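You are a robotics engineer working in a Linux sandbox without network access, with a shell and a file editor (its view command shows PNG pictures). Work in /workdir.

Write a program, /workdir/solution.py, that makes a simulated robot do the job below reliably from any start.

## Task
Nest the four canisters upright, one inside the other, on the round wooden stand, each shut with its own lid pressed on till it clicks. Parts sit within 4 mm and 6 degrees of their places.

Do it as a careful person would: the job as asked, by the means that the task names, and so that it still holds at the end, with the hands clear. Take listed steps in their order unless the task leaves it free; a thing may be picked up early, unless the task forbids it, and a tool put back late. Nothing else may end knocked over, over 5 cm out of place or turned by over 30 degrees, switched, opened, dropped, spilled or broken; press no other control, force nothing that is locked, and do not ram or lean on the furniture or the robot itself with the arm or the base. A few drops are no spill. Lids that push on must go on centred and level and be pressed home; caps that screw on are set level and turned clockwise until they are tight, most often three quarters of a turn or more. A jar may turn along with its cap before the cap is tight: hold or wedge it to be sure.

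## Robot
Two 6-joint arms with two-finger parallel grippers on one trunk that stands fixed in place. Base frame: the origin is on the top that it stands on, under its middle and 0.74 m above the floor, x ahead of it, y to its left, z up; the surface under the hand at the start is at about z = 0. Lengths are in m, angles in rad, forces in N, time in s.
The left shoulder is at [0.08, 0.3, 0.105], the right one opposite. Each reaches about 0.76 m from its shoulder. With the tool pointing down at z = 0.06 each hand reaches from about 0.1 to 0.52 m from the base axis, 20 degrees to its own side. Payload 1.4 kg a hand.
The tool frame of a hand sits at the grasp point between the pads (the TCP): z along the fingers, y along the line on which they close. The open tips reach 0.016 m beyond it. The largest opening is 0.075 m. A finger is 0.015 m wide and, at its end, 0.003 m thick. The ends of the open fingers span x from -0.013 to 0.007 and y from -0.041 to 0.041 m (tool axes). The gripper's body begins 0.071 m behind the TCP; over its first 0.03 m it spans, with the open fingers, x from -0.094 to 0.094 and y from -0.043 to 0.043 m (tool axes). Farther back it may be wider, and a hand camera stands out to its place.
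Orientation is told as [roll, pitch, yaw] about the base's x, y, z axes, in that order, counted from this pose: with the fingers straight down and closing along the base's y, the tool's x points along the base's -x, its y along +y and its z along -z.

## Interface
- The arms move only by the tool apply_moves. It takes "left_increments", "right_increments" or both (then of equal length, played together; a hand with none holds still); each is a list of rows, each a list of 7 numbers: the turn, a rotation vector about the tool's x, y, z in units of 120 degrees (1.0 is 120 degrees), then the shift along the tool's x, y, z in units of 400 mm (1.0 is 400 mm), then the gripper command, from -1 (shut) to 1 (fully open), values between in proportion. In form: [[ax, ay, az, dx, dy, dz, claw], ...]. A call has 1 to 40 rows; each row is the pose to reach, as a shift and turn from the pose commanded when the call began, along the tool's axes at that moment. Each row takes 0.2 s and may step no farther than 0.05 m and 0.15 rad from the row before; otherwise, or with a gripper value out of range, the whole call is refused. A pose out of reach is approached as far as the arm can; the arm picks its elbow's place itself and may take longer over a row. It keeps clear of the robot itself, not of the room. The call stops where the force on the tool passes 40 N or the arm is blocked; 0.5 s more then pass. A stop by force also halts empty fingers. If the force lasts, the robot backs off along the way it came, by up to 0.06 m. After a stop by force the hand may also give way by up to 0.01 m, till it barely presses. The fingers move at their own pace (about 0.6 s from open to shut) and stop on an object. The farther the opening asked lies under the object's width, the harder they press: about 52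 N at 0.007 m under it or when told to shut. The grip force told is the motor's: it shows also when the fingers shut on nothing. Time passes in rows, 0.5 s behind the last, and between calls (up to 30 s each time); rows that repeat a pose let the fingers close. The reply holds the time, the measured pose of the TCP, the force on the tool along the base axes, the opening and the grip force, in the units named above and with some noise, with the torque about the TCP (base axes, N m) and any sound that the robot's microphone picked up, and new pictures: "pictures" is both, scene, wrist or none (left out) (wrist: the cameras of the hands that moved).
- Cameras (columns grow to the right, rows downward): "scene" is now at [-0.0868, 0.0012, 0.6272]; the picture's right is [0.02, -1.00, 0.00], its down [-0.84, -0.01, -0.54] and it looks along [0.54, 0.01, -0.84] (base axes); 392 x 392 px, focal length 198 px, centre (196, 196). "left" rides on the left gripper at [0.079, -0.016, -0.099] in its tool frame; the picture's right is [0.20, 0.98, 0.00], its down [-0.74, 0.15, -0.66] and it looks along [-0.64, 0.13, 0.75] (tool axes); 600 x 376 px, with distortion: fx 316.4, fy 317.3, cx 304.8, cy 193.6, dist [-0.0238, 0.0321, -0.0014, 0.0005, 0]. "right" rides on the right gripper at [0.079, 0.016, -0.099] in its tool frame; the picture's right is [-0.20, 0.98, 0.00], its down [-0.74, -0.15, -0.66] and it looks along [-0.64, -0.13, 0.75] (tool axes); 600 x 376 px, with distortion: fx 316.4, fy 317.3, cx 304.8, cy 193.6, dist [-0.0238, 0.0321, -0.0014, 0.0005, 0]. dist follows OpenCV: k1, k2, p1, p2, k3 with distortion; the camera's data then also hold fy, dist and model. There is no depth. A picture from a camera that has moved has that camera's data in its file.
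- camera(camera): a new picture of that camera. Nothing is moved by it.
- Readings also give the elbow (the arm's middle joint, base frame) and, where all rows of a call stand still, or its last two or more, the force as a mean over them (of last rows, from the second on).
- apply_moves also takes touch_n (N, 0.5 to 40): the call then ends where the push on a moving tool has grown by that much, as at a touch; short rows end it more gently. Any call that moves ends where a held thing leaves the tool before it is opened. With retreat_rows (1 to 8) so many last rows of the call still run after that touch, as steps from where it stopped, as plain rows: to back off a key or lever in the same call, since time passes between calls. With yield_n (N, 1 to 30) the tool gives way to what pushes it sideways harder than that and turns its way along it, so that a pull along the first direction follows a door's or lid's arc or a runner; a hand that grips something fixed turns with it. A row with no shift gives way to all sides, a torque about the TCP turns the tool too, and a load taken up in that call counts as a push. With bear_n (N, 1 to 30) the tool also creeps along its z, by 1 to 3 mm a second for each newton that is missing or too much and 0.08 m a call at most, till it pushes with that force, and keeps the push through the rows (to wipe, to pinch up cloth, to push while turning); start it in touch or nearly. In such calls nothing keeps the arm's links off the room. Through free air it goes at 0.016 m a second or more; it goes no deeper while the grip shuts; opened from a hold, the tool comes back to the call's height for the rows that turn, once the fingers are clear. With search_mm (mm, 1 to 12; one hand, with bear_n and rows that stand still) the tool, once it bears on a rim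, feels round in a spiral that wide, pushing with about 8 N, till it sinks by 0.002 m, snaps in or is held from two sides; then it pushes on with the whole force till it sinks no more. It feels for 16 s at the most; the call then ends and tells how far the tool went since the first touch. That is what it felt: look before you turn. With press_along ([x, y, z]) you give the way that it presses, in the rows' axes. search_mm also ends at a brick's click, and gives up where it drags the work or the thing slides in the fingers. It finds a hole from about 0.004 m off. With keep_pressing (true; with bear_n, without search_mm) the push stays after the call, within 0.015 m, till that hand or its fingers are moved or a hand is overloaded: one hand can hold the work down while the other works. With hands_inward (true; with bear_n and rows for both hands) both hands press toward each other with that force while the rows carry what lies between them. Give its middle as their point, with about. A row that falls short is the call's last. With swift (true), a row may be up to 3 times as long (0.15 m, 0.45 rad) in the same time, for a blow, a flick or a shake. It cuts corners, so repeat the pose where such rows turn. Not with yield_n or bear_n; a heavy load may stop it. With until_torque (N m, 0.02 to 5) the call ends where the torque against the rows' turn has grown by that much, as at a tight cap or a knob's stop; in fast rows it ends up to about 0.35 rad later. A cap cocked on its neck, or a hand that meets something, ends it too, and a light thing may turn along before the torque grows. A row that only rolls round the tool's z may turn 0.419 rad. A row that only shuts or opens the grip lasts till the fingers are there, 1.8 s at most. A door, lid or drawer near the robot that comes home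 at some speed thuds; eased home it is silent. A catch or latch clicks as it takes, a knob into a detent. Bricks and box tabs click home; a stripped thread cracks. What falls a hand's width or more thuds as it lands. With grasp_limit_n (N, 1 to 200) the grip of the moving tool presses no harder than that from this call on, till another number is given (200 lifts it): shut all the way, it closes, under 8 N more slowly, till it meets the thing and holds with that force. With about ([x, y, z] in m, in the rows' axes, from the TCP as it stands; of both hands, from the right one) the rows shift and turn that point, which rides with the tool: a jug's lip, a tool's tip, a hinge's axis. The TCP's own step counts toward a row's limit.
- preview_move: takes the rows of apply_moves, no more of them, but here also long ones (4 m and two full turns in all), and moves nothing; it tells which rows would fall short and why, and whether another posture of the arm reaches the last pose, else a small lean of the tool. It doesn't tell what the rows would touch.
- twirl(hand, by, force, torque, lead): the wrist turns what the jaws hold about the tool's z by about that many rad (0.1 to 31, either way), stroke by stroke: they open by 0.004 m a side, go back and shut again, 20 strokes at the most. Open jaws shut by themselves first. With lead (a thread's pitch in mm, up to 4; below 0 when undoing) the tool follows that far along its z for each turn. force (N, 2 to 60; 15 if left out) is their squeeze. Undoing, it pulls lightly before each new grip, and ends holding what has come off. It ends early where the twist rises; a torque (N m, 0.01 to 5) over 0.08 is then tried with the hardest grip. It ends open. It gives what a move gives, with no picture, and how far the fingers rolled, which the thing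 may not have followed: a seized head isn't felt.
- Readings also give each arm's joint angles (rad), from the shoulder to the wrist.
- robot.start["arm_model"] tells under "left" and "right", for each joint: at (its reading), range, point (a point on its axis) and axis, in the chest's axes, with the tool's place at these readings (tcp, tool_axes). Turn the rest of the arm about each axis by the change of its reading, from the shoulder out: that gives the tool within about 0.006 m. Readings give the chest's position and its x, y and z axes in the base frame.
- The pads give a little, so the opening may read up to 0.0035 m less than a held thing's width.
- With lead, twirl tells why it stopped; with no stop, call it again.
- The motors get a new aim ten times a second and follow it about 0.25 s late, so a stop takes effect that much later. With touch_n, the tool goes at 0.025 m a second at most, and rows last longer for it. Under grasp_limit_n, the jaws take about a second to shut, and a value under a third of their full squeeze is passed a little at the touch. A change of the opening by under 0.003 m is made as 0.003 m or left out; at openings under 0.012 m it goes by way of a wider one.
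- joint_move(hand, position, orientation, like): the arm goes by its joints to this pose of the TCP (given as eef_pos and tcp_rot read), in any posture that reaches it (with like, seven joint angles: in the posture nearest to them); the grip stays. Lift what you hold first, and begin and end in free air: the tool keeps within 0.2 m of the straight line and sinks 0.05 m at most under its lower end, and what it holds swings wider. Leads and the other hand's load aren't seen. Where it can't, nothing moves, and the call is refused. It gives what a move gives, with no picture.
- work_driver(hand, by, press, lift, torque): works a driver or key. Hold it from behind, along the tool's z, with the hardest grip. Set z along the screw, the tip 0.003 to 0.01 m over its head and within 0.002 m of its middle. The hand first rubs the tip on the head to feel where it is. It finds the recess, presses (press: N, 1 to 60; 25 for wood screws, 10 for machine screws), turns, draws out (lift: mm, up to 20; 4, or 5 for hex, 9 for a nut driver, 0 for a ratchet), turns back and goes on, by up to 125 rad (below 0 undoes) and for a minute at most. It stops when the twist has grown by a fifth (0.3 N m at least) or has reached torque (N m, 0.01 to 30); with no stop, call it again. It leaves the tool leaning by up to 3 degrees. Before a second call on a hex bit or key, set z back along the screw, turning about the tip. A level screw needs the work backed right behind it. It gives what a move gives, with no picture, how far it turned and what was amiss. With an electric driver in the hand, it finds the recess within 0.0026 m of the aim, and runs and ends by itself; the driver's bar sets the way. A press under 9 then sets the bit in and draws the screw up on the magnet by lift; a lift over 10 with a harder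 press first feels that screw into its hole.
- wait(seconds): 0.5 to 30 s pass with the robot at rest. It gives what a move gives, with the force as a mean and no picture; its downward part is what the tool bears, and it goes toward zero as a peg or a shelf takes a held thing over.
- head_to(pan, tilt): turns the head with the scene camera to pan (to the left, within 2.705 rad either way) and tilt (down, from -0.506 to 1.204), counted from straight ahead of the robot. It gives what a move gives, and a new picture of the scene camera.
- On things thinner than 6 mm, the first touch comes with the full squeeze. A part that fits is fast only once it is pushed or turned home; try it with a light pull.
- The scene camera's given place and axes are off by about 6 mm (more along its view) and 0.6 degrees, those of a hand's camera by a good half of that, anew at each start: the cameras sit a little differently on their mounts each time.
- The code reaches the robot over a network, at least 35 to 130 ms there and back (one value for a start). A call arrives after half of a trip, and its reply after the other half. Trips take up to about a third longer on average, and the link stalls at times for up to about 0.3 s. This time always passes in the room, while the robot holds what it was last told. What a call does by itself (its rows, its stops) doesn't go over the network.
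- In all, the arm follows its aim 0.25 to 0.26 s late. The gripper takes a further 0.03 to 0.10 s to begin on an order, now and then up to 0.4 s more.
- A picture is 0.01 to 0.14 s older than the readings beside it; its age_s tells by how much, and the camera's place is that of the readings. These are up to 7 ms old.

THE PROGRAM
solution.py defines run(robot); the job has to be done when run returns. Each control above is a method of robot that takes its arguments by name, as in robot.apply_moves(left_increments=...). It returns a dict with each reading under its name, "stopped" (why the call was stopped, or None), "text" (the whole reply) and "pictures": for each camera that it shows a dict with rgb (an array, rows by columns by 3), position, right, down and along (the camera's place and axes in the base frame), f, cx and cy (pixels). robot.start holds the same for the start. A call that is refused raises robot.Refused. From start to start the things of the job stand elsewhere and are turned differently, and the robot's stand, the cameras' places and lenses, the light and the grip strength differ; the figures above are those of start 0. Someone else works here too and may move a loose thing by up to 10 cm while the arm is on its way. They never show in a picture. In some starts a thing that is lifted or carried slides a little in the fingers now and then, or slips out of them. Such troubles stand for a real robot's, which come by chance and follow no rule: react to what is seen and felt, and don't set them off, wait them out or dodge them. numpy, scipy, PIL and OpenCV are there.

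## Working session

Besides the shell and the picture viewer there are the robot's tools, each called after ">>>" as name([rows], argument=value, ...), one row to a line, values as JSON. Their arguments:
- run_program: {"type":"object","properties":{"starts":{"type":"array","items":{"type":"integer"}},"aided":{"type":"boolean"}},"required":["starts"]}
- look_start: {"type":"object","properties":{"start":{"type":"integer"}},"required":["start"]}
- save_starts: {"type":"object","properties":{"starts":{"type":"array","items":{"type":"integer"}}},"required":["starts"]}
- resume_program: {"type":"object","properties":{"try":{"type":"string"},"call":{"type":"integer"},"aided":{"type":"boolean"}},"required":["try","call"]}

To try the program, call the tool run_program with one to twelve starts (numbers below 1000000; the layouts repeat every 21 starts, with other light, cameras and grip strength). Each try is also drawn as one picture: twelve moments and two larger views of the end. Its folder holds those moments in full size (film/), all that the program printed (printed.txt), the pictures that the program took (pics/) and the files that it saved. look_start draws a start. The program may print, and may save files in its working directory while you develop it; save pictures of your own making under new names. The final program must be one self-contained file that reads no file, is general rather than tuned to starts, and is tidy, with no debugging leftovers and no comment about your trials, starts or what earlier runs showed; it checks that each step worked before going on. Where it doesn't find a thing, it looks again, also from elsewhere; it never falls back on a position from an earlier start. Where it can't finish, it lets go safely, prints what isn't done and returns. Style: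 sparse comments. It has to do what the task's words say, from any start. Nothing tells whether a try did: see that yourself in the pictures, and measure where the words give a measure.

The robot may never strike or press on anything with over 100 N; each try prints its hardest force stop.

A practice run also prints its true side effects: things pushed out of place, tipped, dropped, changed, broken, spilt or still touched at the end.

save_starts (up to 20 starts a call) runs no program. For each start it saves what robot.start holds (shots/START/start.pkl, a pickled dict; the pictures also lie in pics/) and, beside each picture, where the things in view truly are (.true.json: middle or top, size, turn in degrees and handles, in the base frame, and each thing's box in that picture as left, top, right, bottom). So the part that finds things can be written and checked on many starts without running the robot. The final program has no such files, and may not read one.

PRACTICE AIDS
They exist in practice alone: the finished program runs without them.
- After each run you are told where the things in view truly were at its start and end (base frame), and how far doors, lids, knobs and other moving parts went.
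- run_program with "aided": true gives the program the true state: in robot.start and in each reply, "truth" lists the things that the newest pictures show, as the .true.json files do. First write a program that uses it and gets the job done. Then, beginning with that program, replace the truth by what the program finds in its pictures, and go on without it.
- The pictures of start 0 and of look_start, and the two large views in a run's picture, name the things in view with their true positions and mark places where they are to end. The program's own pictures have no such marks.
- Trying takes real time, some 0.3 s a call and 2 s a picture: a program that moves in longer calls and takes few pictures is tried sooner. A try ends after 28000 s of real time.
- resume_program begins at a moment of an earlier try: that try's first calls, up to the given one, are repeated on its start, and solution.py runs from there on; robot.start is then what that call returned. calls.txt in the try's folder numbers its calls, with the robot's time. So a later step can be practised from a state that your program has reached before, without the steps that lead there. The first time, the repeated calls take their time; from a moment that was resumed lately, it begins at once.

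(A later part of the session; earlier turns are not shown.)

```bash
cd /workdir && ls . dev dev/src runs && cat dev/src/p1.py
```

```text
.:
dev
pics
runs
shots
solution.py
start0

dev:
__pycache__
a.png
b.png
ba0.pkl
ba17.pkl
ba3.pkl
c1.py
crop.py
f1.py
f2.py
fit.py
fit0.pkl
fit17.pkl
fit3.pkl
geo.py
kin.py
kin0.py
list.py
list.txt
list2.py
m0.png
m1.png
m2.png
m3.png
mont.py
s1.py
s2.py
s3.py
src
t1.py
t2.py
t3.py
t4.py
t5.py
t6.py
t7.py
tp1.py
tp2.py
tp3.py
w0.png
w1.png
w2.png
w3.png
w4.png
xl.py

dev/src:
p1.py
p2.py

runs:
002_start1
004_start0
005_start0
006_start0
007_start0
007_start17
007_start3
008_start0
008_start10
008_start14
"""Nests four lidded canisters on the wooden stand, working from the inside out.

The head camera finds things roughly. The hand cameras fit their outlines, and one Kalman filter
learns from these fits both where the things are and how far the arms' readings are off.
"""
import cv2
import numpy as np
from scipy.spatial import ConvexHull
from scipy.spatial.transform import Rotation

MM = 1e-3
UP = np.array([0., 0., 1.])
DOWN = np.diag([-1., 1., -1.])

# name: colour, radius, height, weight in N
THINGS = {
    'stand': ('wood', 98 * MM, 22 * MM, 0.),
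    'flour canister': ('yellow', 78 * MM, 123 * MM, 1.5),
    'sugar canister': ('orange', 62 * MM, 96 * MM, 1.),
    'coffee canister': ('green', 46 * MM, 69 * MM, .5),
    'tea canister': ('brown', 30 * MM, 42 * MM, .2),
    'large lid': ('cream', 82 * MM, 28 * MM, .6),
    'medium lid': ('cream', 66 * MM, 28 * MM, .4),
    'small lid': ('cream', 50 * MM, 28 * MM, .25),
    'tiny lid': ('cream', 34 * MM, 28 * MM, .1),
}
WALL, FLOOR = 2 * MM, 4 * MM
SKIRT, OVERLAP, KNOB_R = 12 * MM, 8 * MM, 11 * MM
RECESS_R, RECESS_Z = 80 * MM, 12 * MM

# The left arm; the right one is its mirror image.
BASE = np.array([.06, .3, 0.])
SHOULDER_R, SHOULDER_Z = .02, .105
UPPER_ARM, FOREARM, FOREARM_BEND, WRIST_LINK = .264, .25224, .2402, .074
WRIST = np.array([-.044, 0., -.1662])
JOINT_LOW = np.array([-2.2, -1.3, .27, -1.52, .06, -2.03])
JOINT_HIGH = np.array([2.2, 2., 3.03, 1.52, 3.08, 2.03])
STIFFNESS = np.array([80., 80., 80., 10., 10., 10.])
STICTION = np.array([2., 4., 4.5, 3.5, 1., 1.]) * MM
FULL_OPENING = 75 * MM
# Cross-sections of a finger: z, near x, far x, thickness
FINGER = np.array([[15.3, 6, -7.3, 2.5], [-11.5, 6.2, -26.4, 7.3], [-52, 6.3, -55, 24], [-62, 6.3, -62, 24]]) * MM
CAMERA_AT = np.array([79., -16.3, -98.6]) * MM
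CAMERA_TURN = np.array([-.5998, -.4883, 1.304])
# Expected size of the errors: base shift and tilt, joint offsets and gains, flex, link lengths and
# twists, tool shift and turn, focal length and picture centre
ERROR_SPREAD = np.r_[.008, .004, .003, [.02] * 3, [.03] * 5, [.008] * 6, [.003] * 3, [.004] * 2, [.005] * 3,
                     [.001] * 3, [.008] * 3, .005, 3., 3.]


class Trouble(Exception):
    """A step did not go as planned."""


def turn(vector):
    return Rotation.from_rotvec(vector).as_matrix()


def turn_of(matrix):
    return Rotation.from_matrix(matrix).as_rotvec()


def norm(vectors):
    return np.linalg.norm(vectors, axis=-1)


def ramp(value, low, high):
    return np.clip((value - low) / (high - low), 0, 1)


def ring(radius, z, angles):
    return np.stack([radius * np.cos(angles), radius * np.sin(angles), z + 0 * angles], -1)


def around(count):
    return np.arange(count) * 2 * np.pi / count


class Thing:
    """A stand, canister or lid. Its origin is the middle of its underside."""

    def __init__(self, name, first):
        self.name = name
        self.colour, self.radius, self.height, self.weight = THINGS[name]
        self.is_lid, self.is_stand = self.colour == 'cream', self.colour == 'wood'
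        self.slot = slice(first, first + 5)
        self.lid = None
        self.holder = None
        self.found = self.confirmed = False

    @property
    def has_knob(self):
        return self.is_lid or self.lid is not None

    @property
    def lid_z(self):
        return 0. if self.is_lid else self.height - OVERLAP

    @property
    def top(self):
        return self.lid_z + self.lid.height if self.lid else self.height

    @property
    def width(self):
        return (self.lid or self).radius

    def solids(self):
        """Hollow cylinders: inner radius, outer radius, bottom, top."""
        r, h, z = self.radius, self.height, self.lid_z
        if self.is_stand:
            return [(RECESS_R, r, 0, h), (-1, r, 0, RECESS_Z)]
        solids = [] if self.is_lid else [(r - WALL, r, 0, h), (-1, r, 0, FLOOR)]
        if self.has_knob:
            solids += [(-1, self.width, z, z + SKIRT), (-1, KNOB_R, z + SKIRT, self.top)]
        return solids

    def drums(self):
        """The parts that make up the silhouette: colour, radius, bottom, top."""
        drums = [] if self.is_lid else [(self.colour, self.radius, 0, self.lid_z if self.lid else self.height)]
        if self.has_knob:
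            drums.append(('cream', self.width - .2 * MM, self.lid_z, self.lid_z + SKIRT))
        return drums

    def edges(self, eye):
        """Edge points as seen from eye: place, tangent, weight, whether convex, silhouette colour."""
        groups = []

        def add_ring(radius, z, weight, convex=1, colour='', side=0):
            angles = around(int(np.clip(radius / MM * 1.3, 20, 84)))
            points = ring(radius, z, angles)
            facing = np.sign(points[:, :2] @ eye[:2] - radius ** 2)
            groups.append((points, ring(1, 0, angles + np.pi / 2), np.full(len(angles), weight),
                           np.full(len(angles), convex), np.where(facing == side, colour, '')))

        for colour, radius, low, high in self.drums():
            if colour == 'cream' or not self.lid:
                add_ring(radius - .5 * MM * self.is_stand, high, 1., colour=colour, side=-1)
            add_ring(radius, low, .15, colour=colour, side=1)
            distance = norm(eye[:2])
            if distance > 1.05 * radius:
                z = np.linspace(low, high, int((high - low) / (6 * MM)) + 3)[1:-1]
                for sign in (-1, 1):
                    angle = np.arctan2(eye[1], eye[0]) + sign * np.arccos(radius / distance)
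                    groups.append((ring(radius, z, angle + 0 * z), np.outer(0 * z + sign, UP), 0 * z + .6,
                                   0 * z + 1, np.full(len(z), colour)))
        if self.is_stand:
            add_ring(RECESS_R, self.height, 1., convex=-1)
        elif self.has_knob:
            add_ring(KNOB_R + MM, self.top - 1.5 * MM, .15)
        else:
            add_ring(self.radius - WALL, self.height, 1., convex=-1)
        return [np.concatenate(column) for column in zip(*groups)]

    def hides(self, points, eye):
        """Which of the points lie behind this thing; all in its own frame."""
        rays = eye - points
        rise = np.where(abs(rays[:, 2]) < 1e-9, 1e-9, rays[:, 2])
        nearest = -(points[:, :2] * rays[:, :2]).sum(1) / ((rays[:, :2] ** 2).sum(1) + 1e-12)
        hidden, skin = np.zeros(len(points), bool), .6 * MM
        for inner, outer, low, high in self.solids():
            ends = np.sort([(low + skin - points[:, 2]) / rise, (high - skin - points[:, 2]) / rise], 0).clip(0, 1)
            steps = np.vstack([ends, nearest.clip(*ends)])
            radii = norm(points[:, :2] + steps[..., None] * rays[:, :2])
            hidden |= (ends[1] > ends[0]) & (radii.min(0) < outer - skin) & (radii.max(0) > inner + skin)
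        return hidden


class View:
    """A picture with its camera."""

    def __init__(self, picture):
        self.picture = picture
        self.eye = np.array(picture['position'], float)
        axes = np.column_stack([picture['right'], picture['down'], picture['along']])
        self.axes = Rotation.from_matrix(axes).as_matrix()
        self.lens = np.zeros(3)
        rgb = np.asarray(picture['rgb'], np.float32)
        self.log = cv2.GaussianBlur(np.log(rgb + 25), (0, 0), .7)
        self.blind = np.zeros(rgb.shape[:2], np.uint8)
        tone = np.log(cv2.GaussianBlur(rgb, (0, 0), .7) + 10)
        chroma = tone[..., :2] - tone[..., 1:]
        grey = chroma[(abs(chroma - .04).max(2) < .16) & (tone[..., 1] > 4)]
        chroma -= np.median(grey, 0) if len(grey) > 500 else .05
        red, yellow = chroma[..., 0], chroma[..., 1]
        warm = ramp(1.6 * red - yellow, -.15, .1)
        self.neutral = ramp(norm(chroma), .5, .3)
        self.likeness = {
            'green': ramp(yellow, .1, .35) * ramp(red, .14, .02),
            'yellow': ramp(yellow, .2, .5) * ramp(red, .02, .12) * (1 - warm),
            'orange': ramp(red, .3, .55) * warm,
            'brown': ramp(red - .4 * yellow, .05, .2) * warm * ramp(yellow, .7, .45),
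            'wood': ramp(red - .4 * yellow, .03, .15) * warm * ramp(red, .7, .5),
            'cream': tone[..., 2] / .3,
        }

    def project(self, points):
        c = self.picture
        local = (points - self.eye) @ self.axes
        depth = np.maximum(local[..., 2], 1e-3)
        x, y = (local[..., 0] / depth).clip(-5, 5), (local[..., 1] / depth).clip(-5, 5)
        k1, k2, p1, p2 = c.get('dist', np.zeros(5))[:4]
        square = x * x + y * y
        radial = 1 + np.minimum(square, 2) * (k1 + k2 * np.minimum(square, 2))
        u = c['f'] * (x * radial + 2 * p1 * x * y + p2 * (square + 2 * x * x))
        v = c.get('fy', c['f']) * (y * radial + p1 * (square + 2 * y * y) + 2 * p2 * x * y)
        pixels = np.stack([u, v], -1) * (1 + self.lens[0]) + [c['cx'], c['cy']] + self.lens[1:]
        return np.where(local[..., 2:] > .01, pixels, -1e3)

    def normals(self, points, tangents):
        along = self.project(points + 1e-4 * tangents) - self.project(points)
        return along[..., ::-1] * [-1, 1] / (norm(along)[..., None] + 1e-12)

    def cover(self, mask, points, border):
        """Marks the convex hull of the points in the mask."""
        pixels = self.project(points)
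        pixels = pixels[pixels[:, 0] != -1e3]
        if len(pixels) > 2:
            hull = cv2.convexHull(pixels.round().astype(np.int32))
            cv2.fillConvexPoly(mask, hull, 1)
            cv2.polylines(mask, [hull], True, 1, 2 * border + 1)

    @staticmethod
    def read(image, pixels):
        rows, columns = image.shape[:2]
        return image[pixels[..., 1].astype(int).clip(0, rows - 1), pixels[..., 0].astype(int).clip(0, columns - 1)]

    def sees(self, pixels, blind=None):
        inside = ((pixels > 4) & (pixels < np.array(self.blind.shape[::-1]) - 4)).all(-1)
        return inside & (self.read(self.blind if blind is None else blind, pixels) == 0)

    def contrast(self, colour, inside, outside):
        """How much more the inside pixels look like the colour than the outside ones, from -1 to 1."""
        image = self.likeness[colour]
        step = (self.read(image, inside) - self.read(image, outside)).clip(-1, 1)
        return step * self.read(self.neutral, inside) if colour == 'cream' else step

    def nearest_edges(self, pixels, normals, reach):
        """For each pixel, the offset along its normal to the likeliest edge, and how good that edge is."""
        length = np.ceil(max(3, 2.5 * reach))
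        steps = np.arange(-length - 1, length + 1.01, .5)
        profile = 0
        for aside in (-1.5, 0, 1.5):
            middle = pixels + aside * normals[:, ::-1] * [-1, 1] - .5
            at = (middle[:, None] + steps[:, None] * normals[:, None]).astype(np.float32)
            profile = profile + cv2.remap(self.log, at, None, cv2.INTER_CUBIC, borderMode=cv2.BORDER_REPLICATE) / 3
        slope = profile[:, 2:] - profile[:, :-2]
        grey = slope.mean(2)
        strength = np.sqrt(grey ** 2 + 3 * ((slope - grey[..., None]) ** 2).sum(2))
        before, here, after = strength[:, :-2], strength[:, 1:-1], strength[:, 2:]
        peak = (here >= before) & (here > after) & (here > .015)
        offset = steps[2:-2] + peak * .25 * (before - after) / np.minimum(before - 2 * here + after, -1e-9)
        score = peak * here / (here + .08) * np.exp(-.5 * (offset / reach) ** 2)
        best = np.arange(len(pixels)), score.argmax(1)
        return offset[best], score[best]

    def by_shift(self, points, normals):
        """How many pixels an edge moves along its normal for each metre that its point moves."""
        local = (points - self.eye) @ self.axes
        inward = -(normals * local[:, :2]).sum(1) / local[:, 2]
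        return (np.c_[normals, inward] * self.picture['f'] / local[:, 2:]) @ self.axes.T

    def match(self, drums, places, blind):
        """How well the silhouette of the drums shows at each of the places, from -1 to 1."""
        total = seen = whole = 0
        to_eye = self.eye - places
        heading = np.arctan2(to_eye[:, 1], to_eye[:, 0])[:, None]
        for colour, radius, low, high in drums:
            half = np.arccos(np.minimum(radius / norm(to_eye[:, :2]), 1))[:, None]
            near, far, rise = np.linspace(-1, 1, 9), np.linspace(0, 1, 15), np.array([.33, .67])
            angles = np.hstack([half * near, half + 0 * rise, half + 2 * (np.pi - half) * far, -half + 0 * rise])
            z = low + (high - low) * np.r_[0 * near, rise, 0 * far + 1, rise[::-1]]
            pixels = self.project(places[:, None] + ring(radius, z, heading + angles))
            along = np.roll(pixels, -1, 1) - np.roll(pixels, 1, 1)
            length = norm(along) + 1e-9
            centre = pixels.mean(1, keepdims=True)
            margin = 1.2 + .07 * norm(pixels - centre).mean(1)[:, None, None]
            outward = margin * along[..., ::-1] * [-1, 1] / length[..., None]
            step = np.minimum(self.contrast(colour, pixels - outward, pixels + outward),
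                              self.contrast(colour, .6 * pixels + .4 * centre, pixels + outward) + .2)
            step = 2 * step - 1 if colour == 'cream' else step
            weight = length * (self.sees(pixels + outward, blind) & self.sees(pixels - outward, blind))
            total, seen, whole = total + (weight * step).sum(1), seen + weight.sum(1), whole + length.sum(1)
        return total / np.maximum(seen + .15 * whole + 10, .6 * whole), seen / whole


class Belief:
    """Kalman filter over the arms' errors and the things' poses."""

    def __init__(self):
        count = len(ERROR_SPREAD)
        self.things = {name: Thing(name, 2 * count + 5 * i) for i, name in enumerate(THINGS)}
        self.present = list(self.things.values())
        self.mean = np.zeros(2 * count + 5 * len(THINGS))
        self.cov = np.diag(np.r_[ERROR_SPREAD, ERROR_SPREAD, np.ones(5 * len(THINGS))] ** 2)
        self.random = np.random.default_rng(0)

    def standing(self, *without):
        return [t for t in self.present if t.found and not t.holder and t not in without]

    def place(self, thing):
        return self.pose(thing)[0]

    def pose(self, thing):
        origin, axes = thing.holder.load_frame() if thing.holder else (np.zeros(3), np.eye(3))
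        state = self.mean[thing.slot]
        return origin + axes @ state[:3], axes @ turn(np.r_[state[3:], 0])

    def spread(self, thing):
        return np.sqrt(np.diag(self.cov)[thing.slot][:2].max())

    def put(self, thing, place, across, height=.2 * MM, tilt=.002):
        self.mean[thing.slot] = np.r_[place, 0, 0]
        self.cov[thing.slot], self.cov[:, thing.slot] = 0, 0
        self.loosen(thing, across, height, tilt)
        thing.found = True

    def loosen(self, thing, across, height=0., tilt=0.):
        self.cov[thing.slot, thing.slot] += np.diag([across, across, height, tilt, tilt]) ** 2

    def unhidden(self, view, points, owner):
        free = np.ones(len(points), bool)
        for thing in self.present:
            if thing.found or thing is owner:
                origin, axes = self.pose(thing)
                free &= ~thing.hides((points - origin) @ axes, (view.eye - origin) @ axes)
        return free

    def outline(self, thing, view, origin, axes):
        """The thing's edges at the given pose, less those that things hide."""
        points, tangents, *rest = thing.edges((view.eye - origin) @ axes)
        believed, believed_axes = self.pose(thing)
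        free = self.unhidden(view, believed + points @ believed_axes.T, thing)
        return [origin + points[free] @ axes.T, tangents[free] @ axes.T] + [column[free] for column in rest]

    def spot(self, thing, view, near=None, reach=0.):
        """Searches the table in a picture; gives the likeliest place and its score."""
        blind = view.blind.copy()
        for other in self.present:
            if other.found and other is not thing:
                origin, axes = self.pose(other)
                for _, radius, low, high in other.drums():
                    shell = np.vstack([ring(radius, z, around(24)) for z in (low, high)])
                    view.cover(blind, origin + shell @ axes.T, 1)
        step = 5 * MM
        if near is None:
            places = np.mgrid[0:.95:step, -1.1:1.1:step, 0:1].reshape(3, -1).T
            places = places[norm(abs(places) - BASE) < .87]
        else:
            places = np.mgrid[-reach:reach:step, -reach:reach:step, 0:1].reshape(3, -1).T + near
        middles = view.project(places + UP * thing.top / 2)
        likely = view.sees(middles + 0, 0 * blind)
        if not thing.has_knob:
            likely &= view.read(cv2.dilate(view.likeness[thing.colour], np.ones((5, 5))), middles) > .3
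        for other in self.standing(thing):
            if other.top > self.place(thing)[2] + MM and abs(self.place(other)[2]) < 2 * MM:
                likely &= norm((places - self.place(other))[:, :2]) > thing.width + other.width - 20 * MM
        if not likely.any():
            return np.zeros(3), -1.
        places = places[likely]
        scores = np.concatenate([view.match(thing.drums(), part, blind)[0]
                                 for part in np.array_split(places, len(places) // 4000 + 1)])
        fine = np.mgrid[-3:4, -3:4, 0:1].reshape(3, -1).T * 1.3 * MM
        places = (places[np.argsort(-scores)[:8], None] + fine).reshape(-1, 3)
        scores = view.match(thing.drums(), places, blind)[0]
        return places[scores.argmax()], scores.max()

    def link(self, thing, arm, origin):
        """How the state moves what the camera sees: the thing's shift and tilt, the lens, the edges' bias."""
        link = np.zeros((9, len(self.mean)))
        if thing.holder:
            axes = thing.holder.load_frame()[1]
            link[:3, thing.slot][:, :3], link[3:5, thing.slot][:, 3:] = axes, axes[:2, :2]
        else:
            link[:5, thing.slot] = np.eye(5)
            shifts, turns = np.split(arm.error_basis(arm.joints), 2)
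            link[:3, arm.slot] = -shifts - np.cross(turns.T, origin - arm.pose()[0]).T
            link[3:5, arm.slot] = -turns[:2]
        link[5:8, arm.slot][:, -3:] = np.eye(3)
        return link

    def guess(self, view, outline, origin, prior):
        """The shift and tilt, within the prior, at which the colours fit the silhouette best."""
        points, tangents, _, _, colours = (column[outline[4] != ''] for column in outline)
        normals = view.normals(points, tangents)
        root, stiffness = np.linalg.cholesky(prior[:5, :5]), np.linalg.inv(prior[:5, :5])
        blur = np.sqrt(np.trace(prior[:3, :3])) * view.picture['f'] / norm(view.eye - origin)
        seeds, scale, count = np.zeros((1, 5)), 1.2, 1500
        while len(points) > 5:
            tries = self.random.normal(size=(count, 5)) @ root.T * scale + seeds[np.arange(count) % len(seeds)]
            tries = np.vstack([seeds, tries])
            tilts = np.c_[tries[:, 3:], 0 * tries[:, 0]]
            pixels = view.project(points + tries[:, None, :3] + np.cross(tilts[:, None], points - origin))
            outward = normals * (1.5 + .2 * scale * blur)
            steps = sum((colours == colour) * view.contrast(colour, pixels - outward, pixels + outward)
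                        for colour in np.unique(colours))
            seen = view.sees(pixels)
            score = (steps * seen).sum(1) / (seen.sum(1) + 12) - .008 * (tries @ stiffness * tries).sum(1)
            seeds, scale, count = tries[np.argsort(-score)[:12]], scale * .4, 500
            if scale * blur < 1.5:
                break
        return np.r_[seeds[0], np.zeros(4)]

    def fit(self, thing, view, prior, state):
        """Fits the edges; gives the result, its information and how well the picture bears it out."""
        believed, believed_axes = self.pose(thing)
        stiffness = np.linalg.inv(prior)
        centre = np.array([view.picture['cx'], view.picture['cy']])
        for reach in (3, 2, 1.5, 1, .8, .7, .7):
            origin = believed + state[:3]
            outline = self.outline(thing, view, origin, turn(np.r_[state[3:5], 0]) @ believed_axes)
            seen = view.sees(view.project(outline[0]))
            points, tangents, weights, convex, colours = (column[seen] for column in outline)
            if weights.sum() < 12:
                return None
            pixels, normals = view.project(points), view.normals(points, tangents)
            by_shift = view.by_shift(points, normals)
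            rows = np.c_[by_shift, np.cross(points - origin, by_shift)[:, :2],
                         (normals * (pixels - centre)).sum(1), normals, convex]
            pixels = pixels + normals * (rows[:, 5:] @ state[5:])[:, None]
            offsets, scores = view.nearest_edges(pixels, normals, reach)
            weighted = rows.T * weights * scores / (.6 * reach) ** 2
            information, pull = weighted @ rows, weighted @ (offsets + rows @ state)
            state = np.linalg.solve(information + stiffness, pull)
        steps = sum((colours == colour) * view.contrast(colour, pixels - 2.5 * normals, pixels + 2.5 * normals)
                    for colour in np.unique(colours) if colour)
        contrast = np.sum(steps) / ((colours != '').sum() + 4)
        return state, information, pull, (weights * scores).sum() / (weights.sum() + 5), contrast

    def track(self, thing, view, arm):
        """Updates the belief from one thing in a hand camera's picture.

        Gives True if it was seen, False if it is not where it should be, None if too little of it shows.
        """
        arm.aim(view)
        origin, axes = self.pose(thing)
        outline = self.outline(thing, view, origin, axes)
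        seen = view.sees(view.project(outline[0]))
        share = outline[2][seen].sum() / max(outline[2].sum(), .5 * thing.edges(UP)[2].sum())
        distance = norm(view.eye - origin)
        if share < .25 or outline[2][seen].sum() < 15 or distance > .65:
            return None
        link = self.link(thing, arm, origin)
        noise = np.diag(np.r_[[.15 * MM + distance * 7e-4] * 3, .003, .003, 1e-4, .1, .1, .3] ** 2)
        tight = link @ self.cov @ link.T + noise
        loose = tight + np.diag(np.r_[6 * MM, 6 * MM, 1.5 * MM, .01, .01, np.zeros(4)] ** 2)
        starts = np.zeros(9), self.guess(view, outline, origin, loose)
        fits = [fit for fit in (self.fit(thing, view, loose, start) for start in starts) if fit]
        if not fits:
            return None
        state, information, pull, support, contrast = max(fits, key=lambda fit: fit[3] + .3 * fit[4])
        if support < .17 or contrast < .2 or support + .3 * contrast < .36:
            return False if share > .45 else None

        def surprise(prior):
            return (np.linalg.slogdet(np.eye(9) + prior @ information)[1]
                    - pull @ np.linalg.solve(information + np.linalg.inv(prior), pull))

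        if surprise(tight) > surprise(loose) + 14:
            if share < .45 or support < .25:
                return None
            self.loosen(thing, 6 * MM, *((3 * MM, .05) if thing.holder else ()))
        noise[:3, :3] += np.eye(3) * (.03 * norm(state[:3])) ** 2
        prior = link @ self.cov @ link.T + noise
        gain = np.linalg.solve(prior, link @ self.cov).T
        posterior = np.linalg.inv(information + np.linalg.inv(prior))
        self.mean += gain @ posterior @ pull
        self.cov -= gain @ (prior - posterior) @ gain.T
        self.cov = (self.cov + self.cov.T) / 2
        thing.confirmed = True
        return True
```

```bash
cd /workdir && cat dev/src/p2.py && cat dev/tp3.py && cat dev/xl.py && cat solution.py
```

```text
def finger_points(opening, sign, fractions):
    """Points along the four long edges of a finger, in the tool frame."""
    z, near, far, thick = (np.interp(fractions, range(4), column) for column in FINGER.T)
    return np.array([np.c_[x, sign * (opening / 2 + t), z] for x in (near, far) for t in (0 * thick, thick)])


class Arm:
    """One arm: its kinematics, its camera, and where it truly is."""

    def __init__(self, name, belief):
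        self.name, self.belief = name, belief
        self.side = 1 if name == 'left' else -1
        self.mirror = np.array([1., self.side, 1.])
        self.base = BASE * self.mirror
        first = len(ERROR_SPREAD) * (self.side < 0)
        self.slot = slice(first, first + len(ERROR_SPREAD))
        self.mount = np.zeros(6)
        self.load = self.load_axes = self.command = None
        self.grip = FULL_OPENING

    def read(self, reply):
        self.reading = (np.array(reply[self.name + '_eef_pos']),
                        Rotation.from_euler('xyz', reply[self.name + '_tcp_rot']).as_matrix() @ DOWN)
        self.joints = self.solve(*self.reading)[0]
        self.opening = reply[self.name + '_gripper_width']

    def heading(self, place):
        return np.arctan2(place[..., 1] - self.base[1], place[..., 0] - self.base[0])

    def reach(self, place):
        return norm((place - self.base)[..., :2])

    def solve(self, place, axes):
        """Joint angles for one or many tool poses, and the room that is left to the arm's limits."""
        axes = axes * np.outer(self.mirror, self.mirror)
        wrist = (place - self.base) * self.mirror + axes @ WRIST
        heading = np.arctan2(wrist[..., 1], wrist[..., 0])
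        local = turn(-heading[..., None] * UP) @ axes @ DOWN
        pitch = np.arctan2(local[..., 0, 2], local[..., 2, 2])
        r = norm(wrist[..., :2]) - SHOULDER_R + WRIST_LINK * np.sin(pitch)
        z = wrist[..., 2] - SHOULDER_Z + WRIST_LINK * np.cos(pitch)
        span = np.hypot(r, z)
        shoulder = np.arctan2(r, z) - np.arccos(
            np.clip((UPPER_ARM ** 2 + span ** 2 - FOREARM ** 2) / (2 * UPPER_ARM * span), -1, 1))
        elbow = np.pi + FOREARM_BEND - np.arccos(
            np.clip((UPPER_ARM ** 2 + FOREARM ** 2 - span ** 2) / (2 * UPPER_ARM * FOREARM), -1, 1))
        joints = np.stack([-heading, shoulder, elbow, np.pi + pitch - shoulder - elbow,
                           np.pi / 2 - np.arcsin(local[..., 1, 2].clip(-1, 1)),
                           np.arctan2(local[..., 1, 0], local[..., 1, 1])], -1)
        room = np.minimum(joints - JOINT_LOW, JOINT_HIGH - joints).min(-1)
        return joints, np.minimum(room, 5 * (UPPER_ARM + FOREARM - span))

    def skeleton(self, joints):
        """A point on each joint's axis, the axes, and the tool's pose, for one or many postures."""
        first, shoulder, elbow, wrist, tilt, roll = np.moveaxis(joints, -1, 0)[..., None]
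        x, y, z = np.eye(3)
        plane = turn(-first * z)
        upper = plane @ turn(shoulder * y)
        fore = plane @ turn((shoulder + elbow - FOREARM_BEND) * y)
        link = plane @ turn((shoulder + elbow + wrist - np.pi) * y)
        hand = link @ turn((tilt - np.pi / 2) * x)
        tool = hand @ turn(roll * z) @ DOWN
        points = np.cumsum([0 * plane @ z, plane @ [SHOULDER_R, 0, SHOULDER_Z], UPPER_ARM * upper @ z,
                            FOREARM * fore @ z, -WRIST_LINK * link @ z, 0 * plane @ z, -tool @ WRIST], 0)
        points = points * self.mirror + self.base
        axes = np.array([-plane @ z] + [plane @ y] * 3 + [link @ x, hand @ z]) * self.mirror * self.side
        return points[:6], axes, (points[6], tool * np.outer(self.mirror, self.mirror))

    def jacobian(self, joints):
        points, axes, (place, _) = self.skeleton(joints)
        return np.c_[np.cross(axes, place - points), axes].T

    def error_basis(self, joints):
        """How each of the errors shifts and turns the tool."""
        points, axes, (place, tool) = self.skeleton(joints)
        by_joint = np.c_[np.cross(axes, place - points), axes]
        links = np.diff(points[1:4], axis=0)
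        masses = np.array([points[1] + links[0] / 2, points[2] + links[1] / 2, (points[4] + place) / 2, place])
        weights = np.array([12., 10., 11., self.load.weight if self.load else 0.])
        torques = [np.cross(masses[i - 1:] - points[i], -UP) @ axes[i] @ weights[i - 1:] for i in (1, 2, 3)]

        def shifts(directions):
            return np.c_[directions, 0 * directions]

        def turns(directions, about):
            return np.c_[np.cross(directions, place - about), directions]

        twists = np.vstack([links / norm(links)[:, None], np.cross(axes[0], axes[1])])
        return np.vstack([shifts(np.eye(3)), turns(np.eye(3), self.base), by_joint[1:],
                          by_joint * (joints - [0, .3, 1.5, 1.2, 1.57, 0])[:, None],
                          by_joint[1:4] * np.array(torques)[:, None], shifts(links), turns(twists, points[[1, 2, 1]]),
                          shifts(tool.T), turns(tool.T, place), np.zeros((3, 6))]).T

    def error(self, joints):
        return self.error_basis(joints) @ self.belief.mean[self.slot]

    def pose(self):
        error = self.error(self.joints)
        return self.reading[0] + error[:3], turn(error[3:]) @ self.reading[1]

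    def to_reading(self, place, axes):
        """What the arm reads when the tool truly is at this pose."""
        reading = place, axes
        for _ in range(3):
            error = self.error(self.solve(*reading)[0])
            reading = place - error[:3], turn(-error[3:]) @ axes
        return reading

    def load_frame(self):
        place, axes = self.pose()
        return place, axes @ self.load_axes

    def aim(self, view, pose=None):
        """Puts the view's camera where it is believed to be."""
        place, axes = pose or self.pose()
        view.eye = place + axes @ ((CAMERA_AT + self.mount[:3]) * self.mirror)
        view.axes = axes @ (turn(self.mount[3:]) @ turn(CAMERA_TURN) * np.outer(self.mirror, [self.side, 1, 1]))
        view.lens = np.zeros(3) if pose else self.belief.mean[self.slot][-3:]

    def mask_fingers(self, view):
        self.aim(view, (np.zeros(3), np.eye(3)))
        view.blind[:] = 0
        for sign in (-1, 1):
            for section in range(3):
                view.cover(view.blind, finger_points(self.opening, sign, [section, section + 1]).reshape(-1, 3), 5)
        view.cover(view.blind, np.mgrid[-60:9:68, -70:71:140, -90:-58:31].reshape(3, -1).T * MM, 6)

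    def calibrate_mount(self, views):
        """Finds how the camera sits on the hand from the outline of the fully open fingers."""
        points, tangents = [], []
        for sign in (-1, 1):
            for edge, stop in ((1, 1.95), (2, 1.8)):
                fractions = np.linspace(.05, stop, 18)
                line = finger_points(FULL_OPENING, sign, fractions)[edge]
                points.append(line)
                tangents.append(finger_points(FULL_OPENING, sign, fractions + .01)[edge] - line)
            points.append(finger_points(FULL_OPENING, sign, [0])[:2].mean(0))
            tangents.append([[0, MM, 0]])
        points, tangents = np.vstack(points), 1e3 * np.vstack(tangents)
        tool = np.zeros(3), np.eye(3)
        view = views[0]
        self.mount = np.zeros(6)
        self.aim(view, tool)
        normals = view.normals(points, tangents)
        shifts = np.mgrid[-8:9, -8:9, -8:9].reshape(3, -1).T * 1.5 * MM
        pixels = view.project(points - shifts[:, None] * self.mirror)
        score = 0
        for each in views:
            grey = cv2.GaussianBlur(each.log, (0, 0), 1.5).mean(2)
            slope = abs((view.read(np.dstack(np.gradient(grey)[::-1]), pixels) * normals).sum(-1))
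            score = score + (slope / (slope + .02)).mean(1)
        self.mount[:3] = shifts[score.argmax()]
        stiffness = np.diag(np.repeat([3 * MM, .005], 3) ** -2.)
        for reach in (4, 3, 2, 1.5, 1, 1):
            self.aim(view, tool)
            pixels, normals = view.project(points), view.normals(points, tangents)
            offsets, scores = np.array([each.nearest_edges(pixels, normals, reach) for each in views]).swapaxes(0, 1)
            by_shift = view.by_shift(points, normals)
            rows = np.c_[-by_shift * self.mirror, np.cross(by_shift, points - view.eye) * self.mirror * self.side]
            weighted = rows.T * 4 / len(views)
            self.mount += np.linalg.solve(weighted * scores.sum(0) @ rows + stiffness,
                                          weighted @ (scores * offsets).sum(0) - stiffness @ self.mount)

    def links(self, joints):
        """Spheres along the arm's links: their middles and radii."""
        points, _, (place, tool) = self.skeleton(joints)
        grip = place + tool @ [WRIST[0], 0, -.11]
        parts = [(points[0], points[1], 3, .05), (points[1], points[2], 9, .036), (points[2], points[3], 8, .05),
                 (points[3], points[4], 3, .042), (points[4], grip, 3, .034)]
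        middles = np.concatenate([np.linspace(a, b, count, axis=-2) for a, b, count, _ in parts], -2)
        return middles, np.concatenate([[radius] * count for _, _, count, radius in parts])

    def hand(self, opening):
        """Spheres that stand for the fingers, the gripper's body and the camera, in the tool frame."""
        fingers = [finger_points(opening, sign, np.r_[0, .33, .67, 1:2:.25, 2, 3]).reshape(-1, 3) for sign in (-1, 1)]
        body = np.mgrid[-84:-3:20, -33:34:22, -91:-71:19].reshape(3, -1).T * MM
        camera = CAMERA_AT * self.mirror
        stalk = np.linspace(camera, [WRIST[0], 0, -.14], 6)[1:]
        middles = np.vstack(fingers + [body, stalk, camera])
        return middles, np.r_[np.zeros(2 * len(fingers[0])), [10 * MM] * (len(body) + len(stalk)), 21 * MM]


from tp1 import *
for s,h in ((0,'right'),(3,'left'),(17,'right')):
    L=pickle.load(open(f'../runs/007_start{s}/log.pkl','rb'));T={KEY[t['name'].split()[0]]:np.array(t['centre'])*[1,1,0] for t in L[0]['truth']}
    B=Belief();a=Arm(h,B);rng=np.random.default_rng(1)
    for n,p in T.items(): B.put(B.things[n],p+np.r_[rng.normal(size=2)*.012,0],.015)
    P=[r for r in L if 'cmd' in r and h in r['pictures']];V=[View(r['pictures'][h]) for r in P]
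    a.read(P[0]);a.calibrate_mount(V[:6]);print('mount',a.mount*1e3)
    fit0=B.fit;last={}
    def fit(t,*k):
        o=fit0(t,*k)
        if o and o[3]+.3*o[4]>last.get(t.name,(0,0,0,-9,0))[3]+.3*last.get(t.name,(0,0,0,-9,0))[4]: last[t.name]=o
        return o
    B.fit=fit
    for r,v in list(zip(P,V))[:28]:
        a.read(r);a.mask_fingers(v);out=[];t0=time.time();last.clear()
        for t in B.present:
            o=B.track(t,v,a)
            if t.name in last: f=last[t.name];out.append('%s%s %.2f/%.2f d%.1f'%(t.name[:3],{True:'+',False:'-',None:'?'}[o],f[3],f[4],norm(f[0][:3])*1e3))
        print(' '.join(out),'%.1fs'%(time.time()-t0))
    E=np.array([B.place(B.things[n])[:2] for n in T]);G=np.array([p[:2] for p in T.values()]);ok=np.array([B.things[n].confirmed for n in T])
    e0,g0=E[ok].mean(0),G[ok].mean(0);z=((G[ok]-g0)@[1,1j]*np.conj((E[ok]-e0)@[1,1j])).sum();rot=z/abs(z)
    print('resid mm',abs((E[ok]-e0)@[1,1j]*rot-(G[ok]-g0)@[1,1j])*1e3,'shift',(e0-g0)*1e3);print(B.mean[a.slot][:-3]*1e3,B.mean[a.slot][-3:]*[100,1,1])
import numpy as np, pickle
from scipy.spatial.transform import Rotation as Ro
np.set_printoptions(precision=4,suppress=True,linewidth=200)
DOWN=np.diag([-1.,1,-1])
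BASE={'left':np.array([.06,.3]),'right':np.array([.06,-.3])}
def pose(r,h): return np.array(r[h+'_eef_pos']),Ro.from_euler('xyz',r[h+'_tcp_rot']).as_matrix()@DOWN
def ori(yaw,pitch,roll=0): return Ro.from_euler('xyz',[0,-pitch,yaw]).as_matrix()@DOWN@Ro.from_rotvec([0,0,roll]).as_matrix()
def az(h,p): d=np.array(p[:2])-BASE[h]; return np.arctan2(d[1],d[0])
class X:
    def __init__(s,robot):
        s.robot=robot;s.log=[robot.start];s.r=robot.start;s.cmd={};s.g={'left':1,'right':1};s.T={};s.upd(robot.start)
    def upd(s,r):
        for t in r.get('truth',[]): s.T[t['name'].split()[0]]=t
    def c(s,n): return np.array(s.T[n]['centre'])
    def show(s,*ns): print('    ',*[(n,s.T[n]['centre'],s.T[n]['tilt'],s.T[n]['foot_top_z']) for n in ns])
    def rec(s,r):
        s.log.append(r);s.upd(r)
        if 'time_s' in r: s.r=r
        else: r.update({k:v for k,v in s.r.items() if k not in r})
        return r
    def jm(s,h,p,R):
        s.rec(s.robot.joint_move(hand=h,position=list(map(float,p)),orientation=list(Ro.from_matrix(R@DOWN).as_euler('xyz'))));s.cmd[h]=(np.array(p,float),R)
    def rows(s,h,p,R,g,step):
        p0,R0=s.cmd[h]; d=R0.T@(p-p0); w=Ro.from_matrix(R0.T@R).as_rotvec()
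        n=int(max(1,np.ceil(np.linalg.norm(d)/step),np.ceil(np.linalg.norm(w)/.12)))
        return [list(w*k/n/(2*np.pi/3))+list(d*k/n/.4)+[g] for k in range(1,n+1)]
    def go(s,h,p,R=None,g=None,pic=None,step=.025,hold=0,say=True,**kw):
        p=np.array(p,float);R=s.cmd[h][1] if R is None else R
        if g is not None: s.g[h]=g
        rows=s.rows(h,p,R,s.g[h],step);rows+=[rows[-1]]*hold
        if pic: kw['pictures']=pic
        r=s.rec(s.robot.apply_moves(**{h+'_increments':rows},**kw)); s.cmd[h]=(p,R)
        pm,Rm=pose(r,h)
        if say: print('GO',len(s.log)-1,h,p,'err',np.round((pm-p)*1e3,1),np.round(np.degrees(Ro.from_matrix(Rm@R.T).as_rotvec()),1),r['stopped'],'F',r[h+'_contact_force'],r[h+'_torque'],'w',r[h+'_gripper_width'],r[h+'_grip_force'],'t',r['time_s'],{k:v for k,v in r.items() if not k.startswith(('left','right','chest','head','text','time_s','truth','pictures','stopped'))})
        return r
    def rel(s,h,d,**kw): return s.go(h,s.cmd[h][0]+np.array(d),**kw)
    def to(s,h,p,pitch,roll=0,**kw): return s.go(h,p,ori(az(h,p),pitch,roll),**kw)
    def cam(s,c): return s.rec(s.robot.camera(camera=c))
    def save(s): pickle.dump(s.log,open('log.pkl','wb'))
import sys; sys.path.insert(0,'/workdir/dev')
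from xl import *
def run(robot):
    x=X(robot)
    try: body(x,robot)
    finally: x.save()
def body(x,robot):
    for k in ('left','right'):
        p,R=pose(x.r,k); a=az(k,p); x.jm(k,[*(BASE[k]+.25*np.array([np.cos(a),np.sin(a)])),.17],ori(a,.0))
    for g in (1,.6,.2,-.2,-.6,-.95):
        rows=[[0,0,0,0,0,0,g]]*4
        r=x.rec(robot.apply_moves(left_increments=rows,right_increments=rows,pictures='wrist'))
        print(r['left_gripper_width'],r['right_gripper_width'])
    print(r['text'])
    print({k:v for k,v in r['pictures']['left'].items() if k!='rgb'})
```

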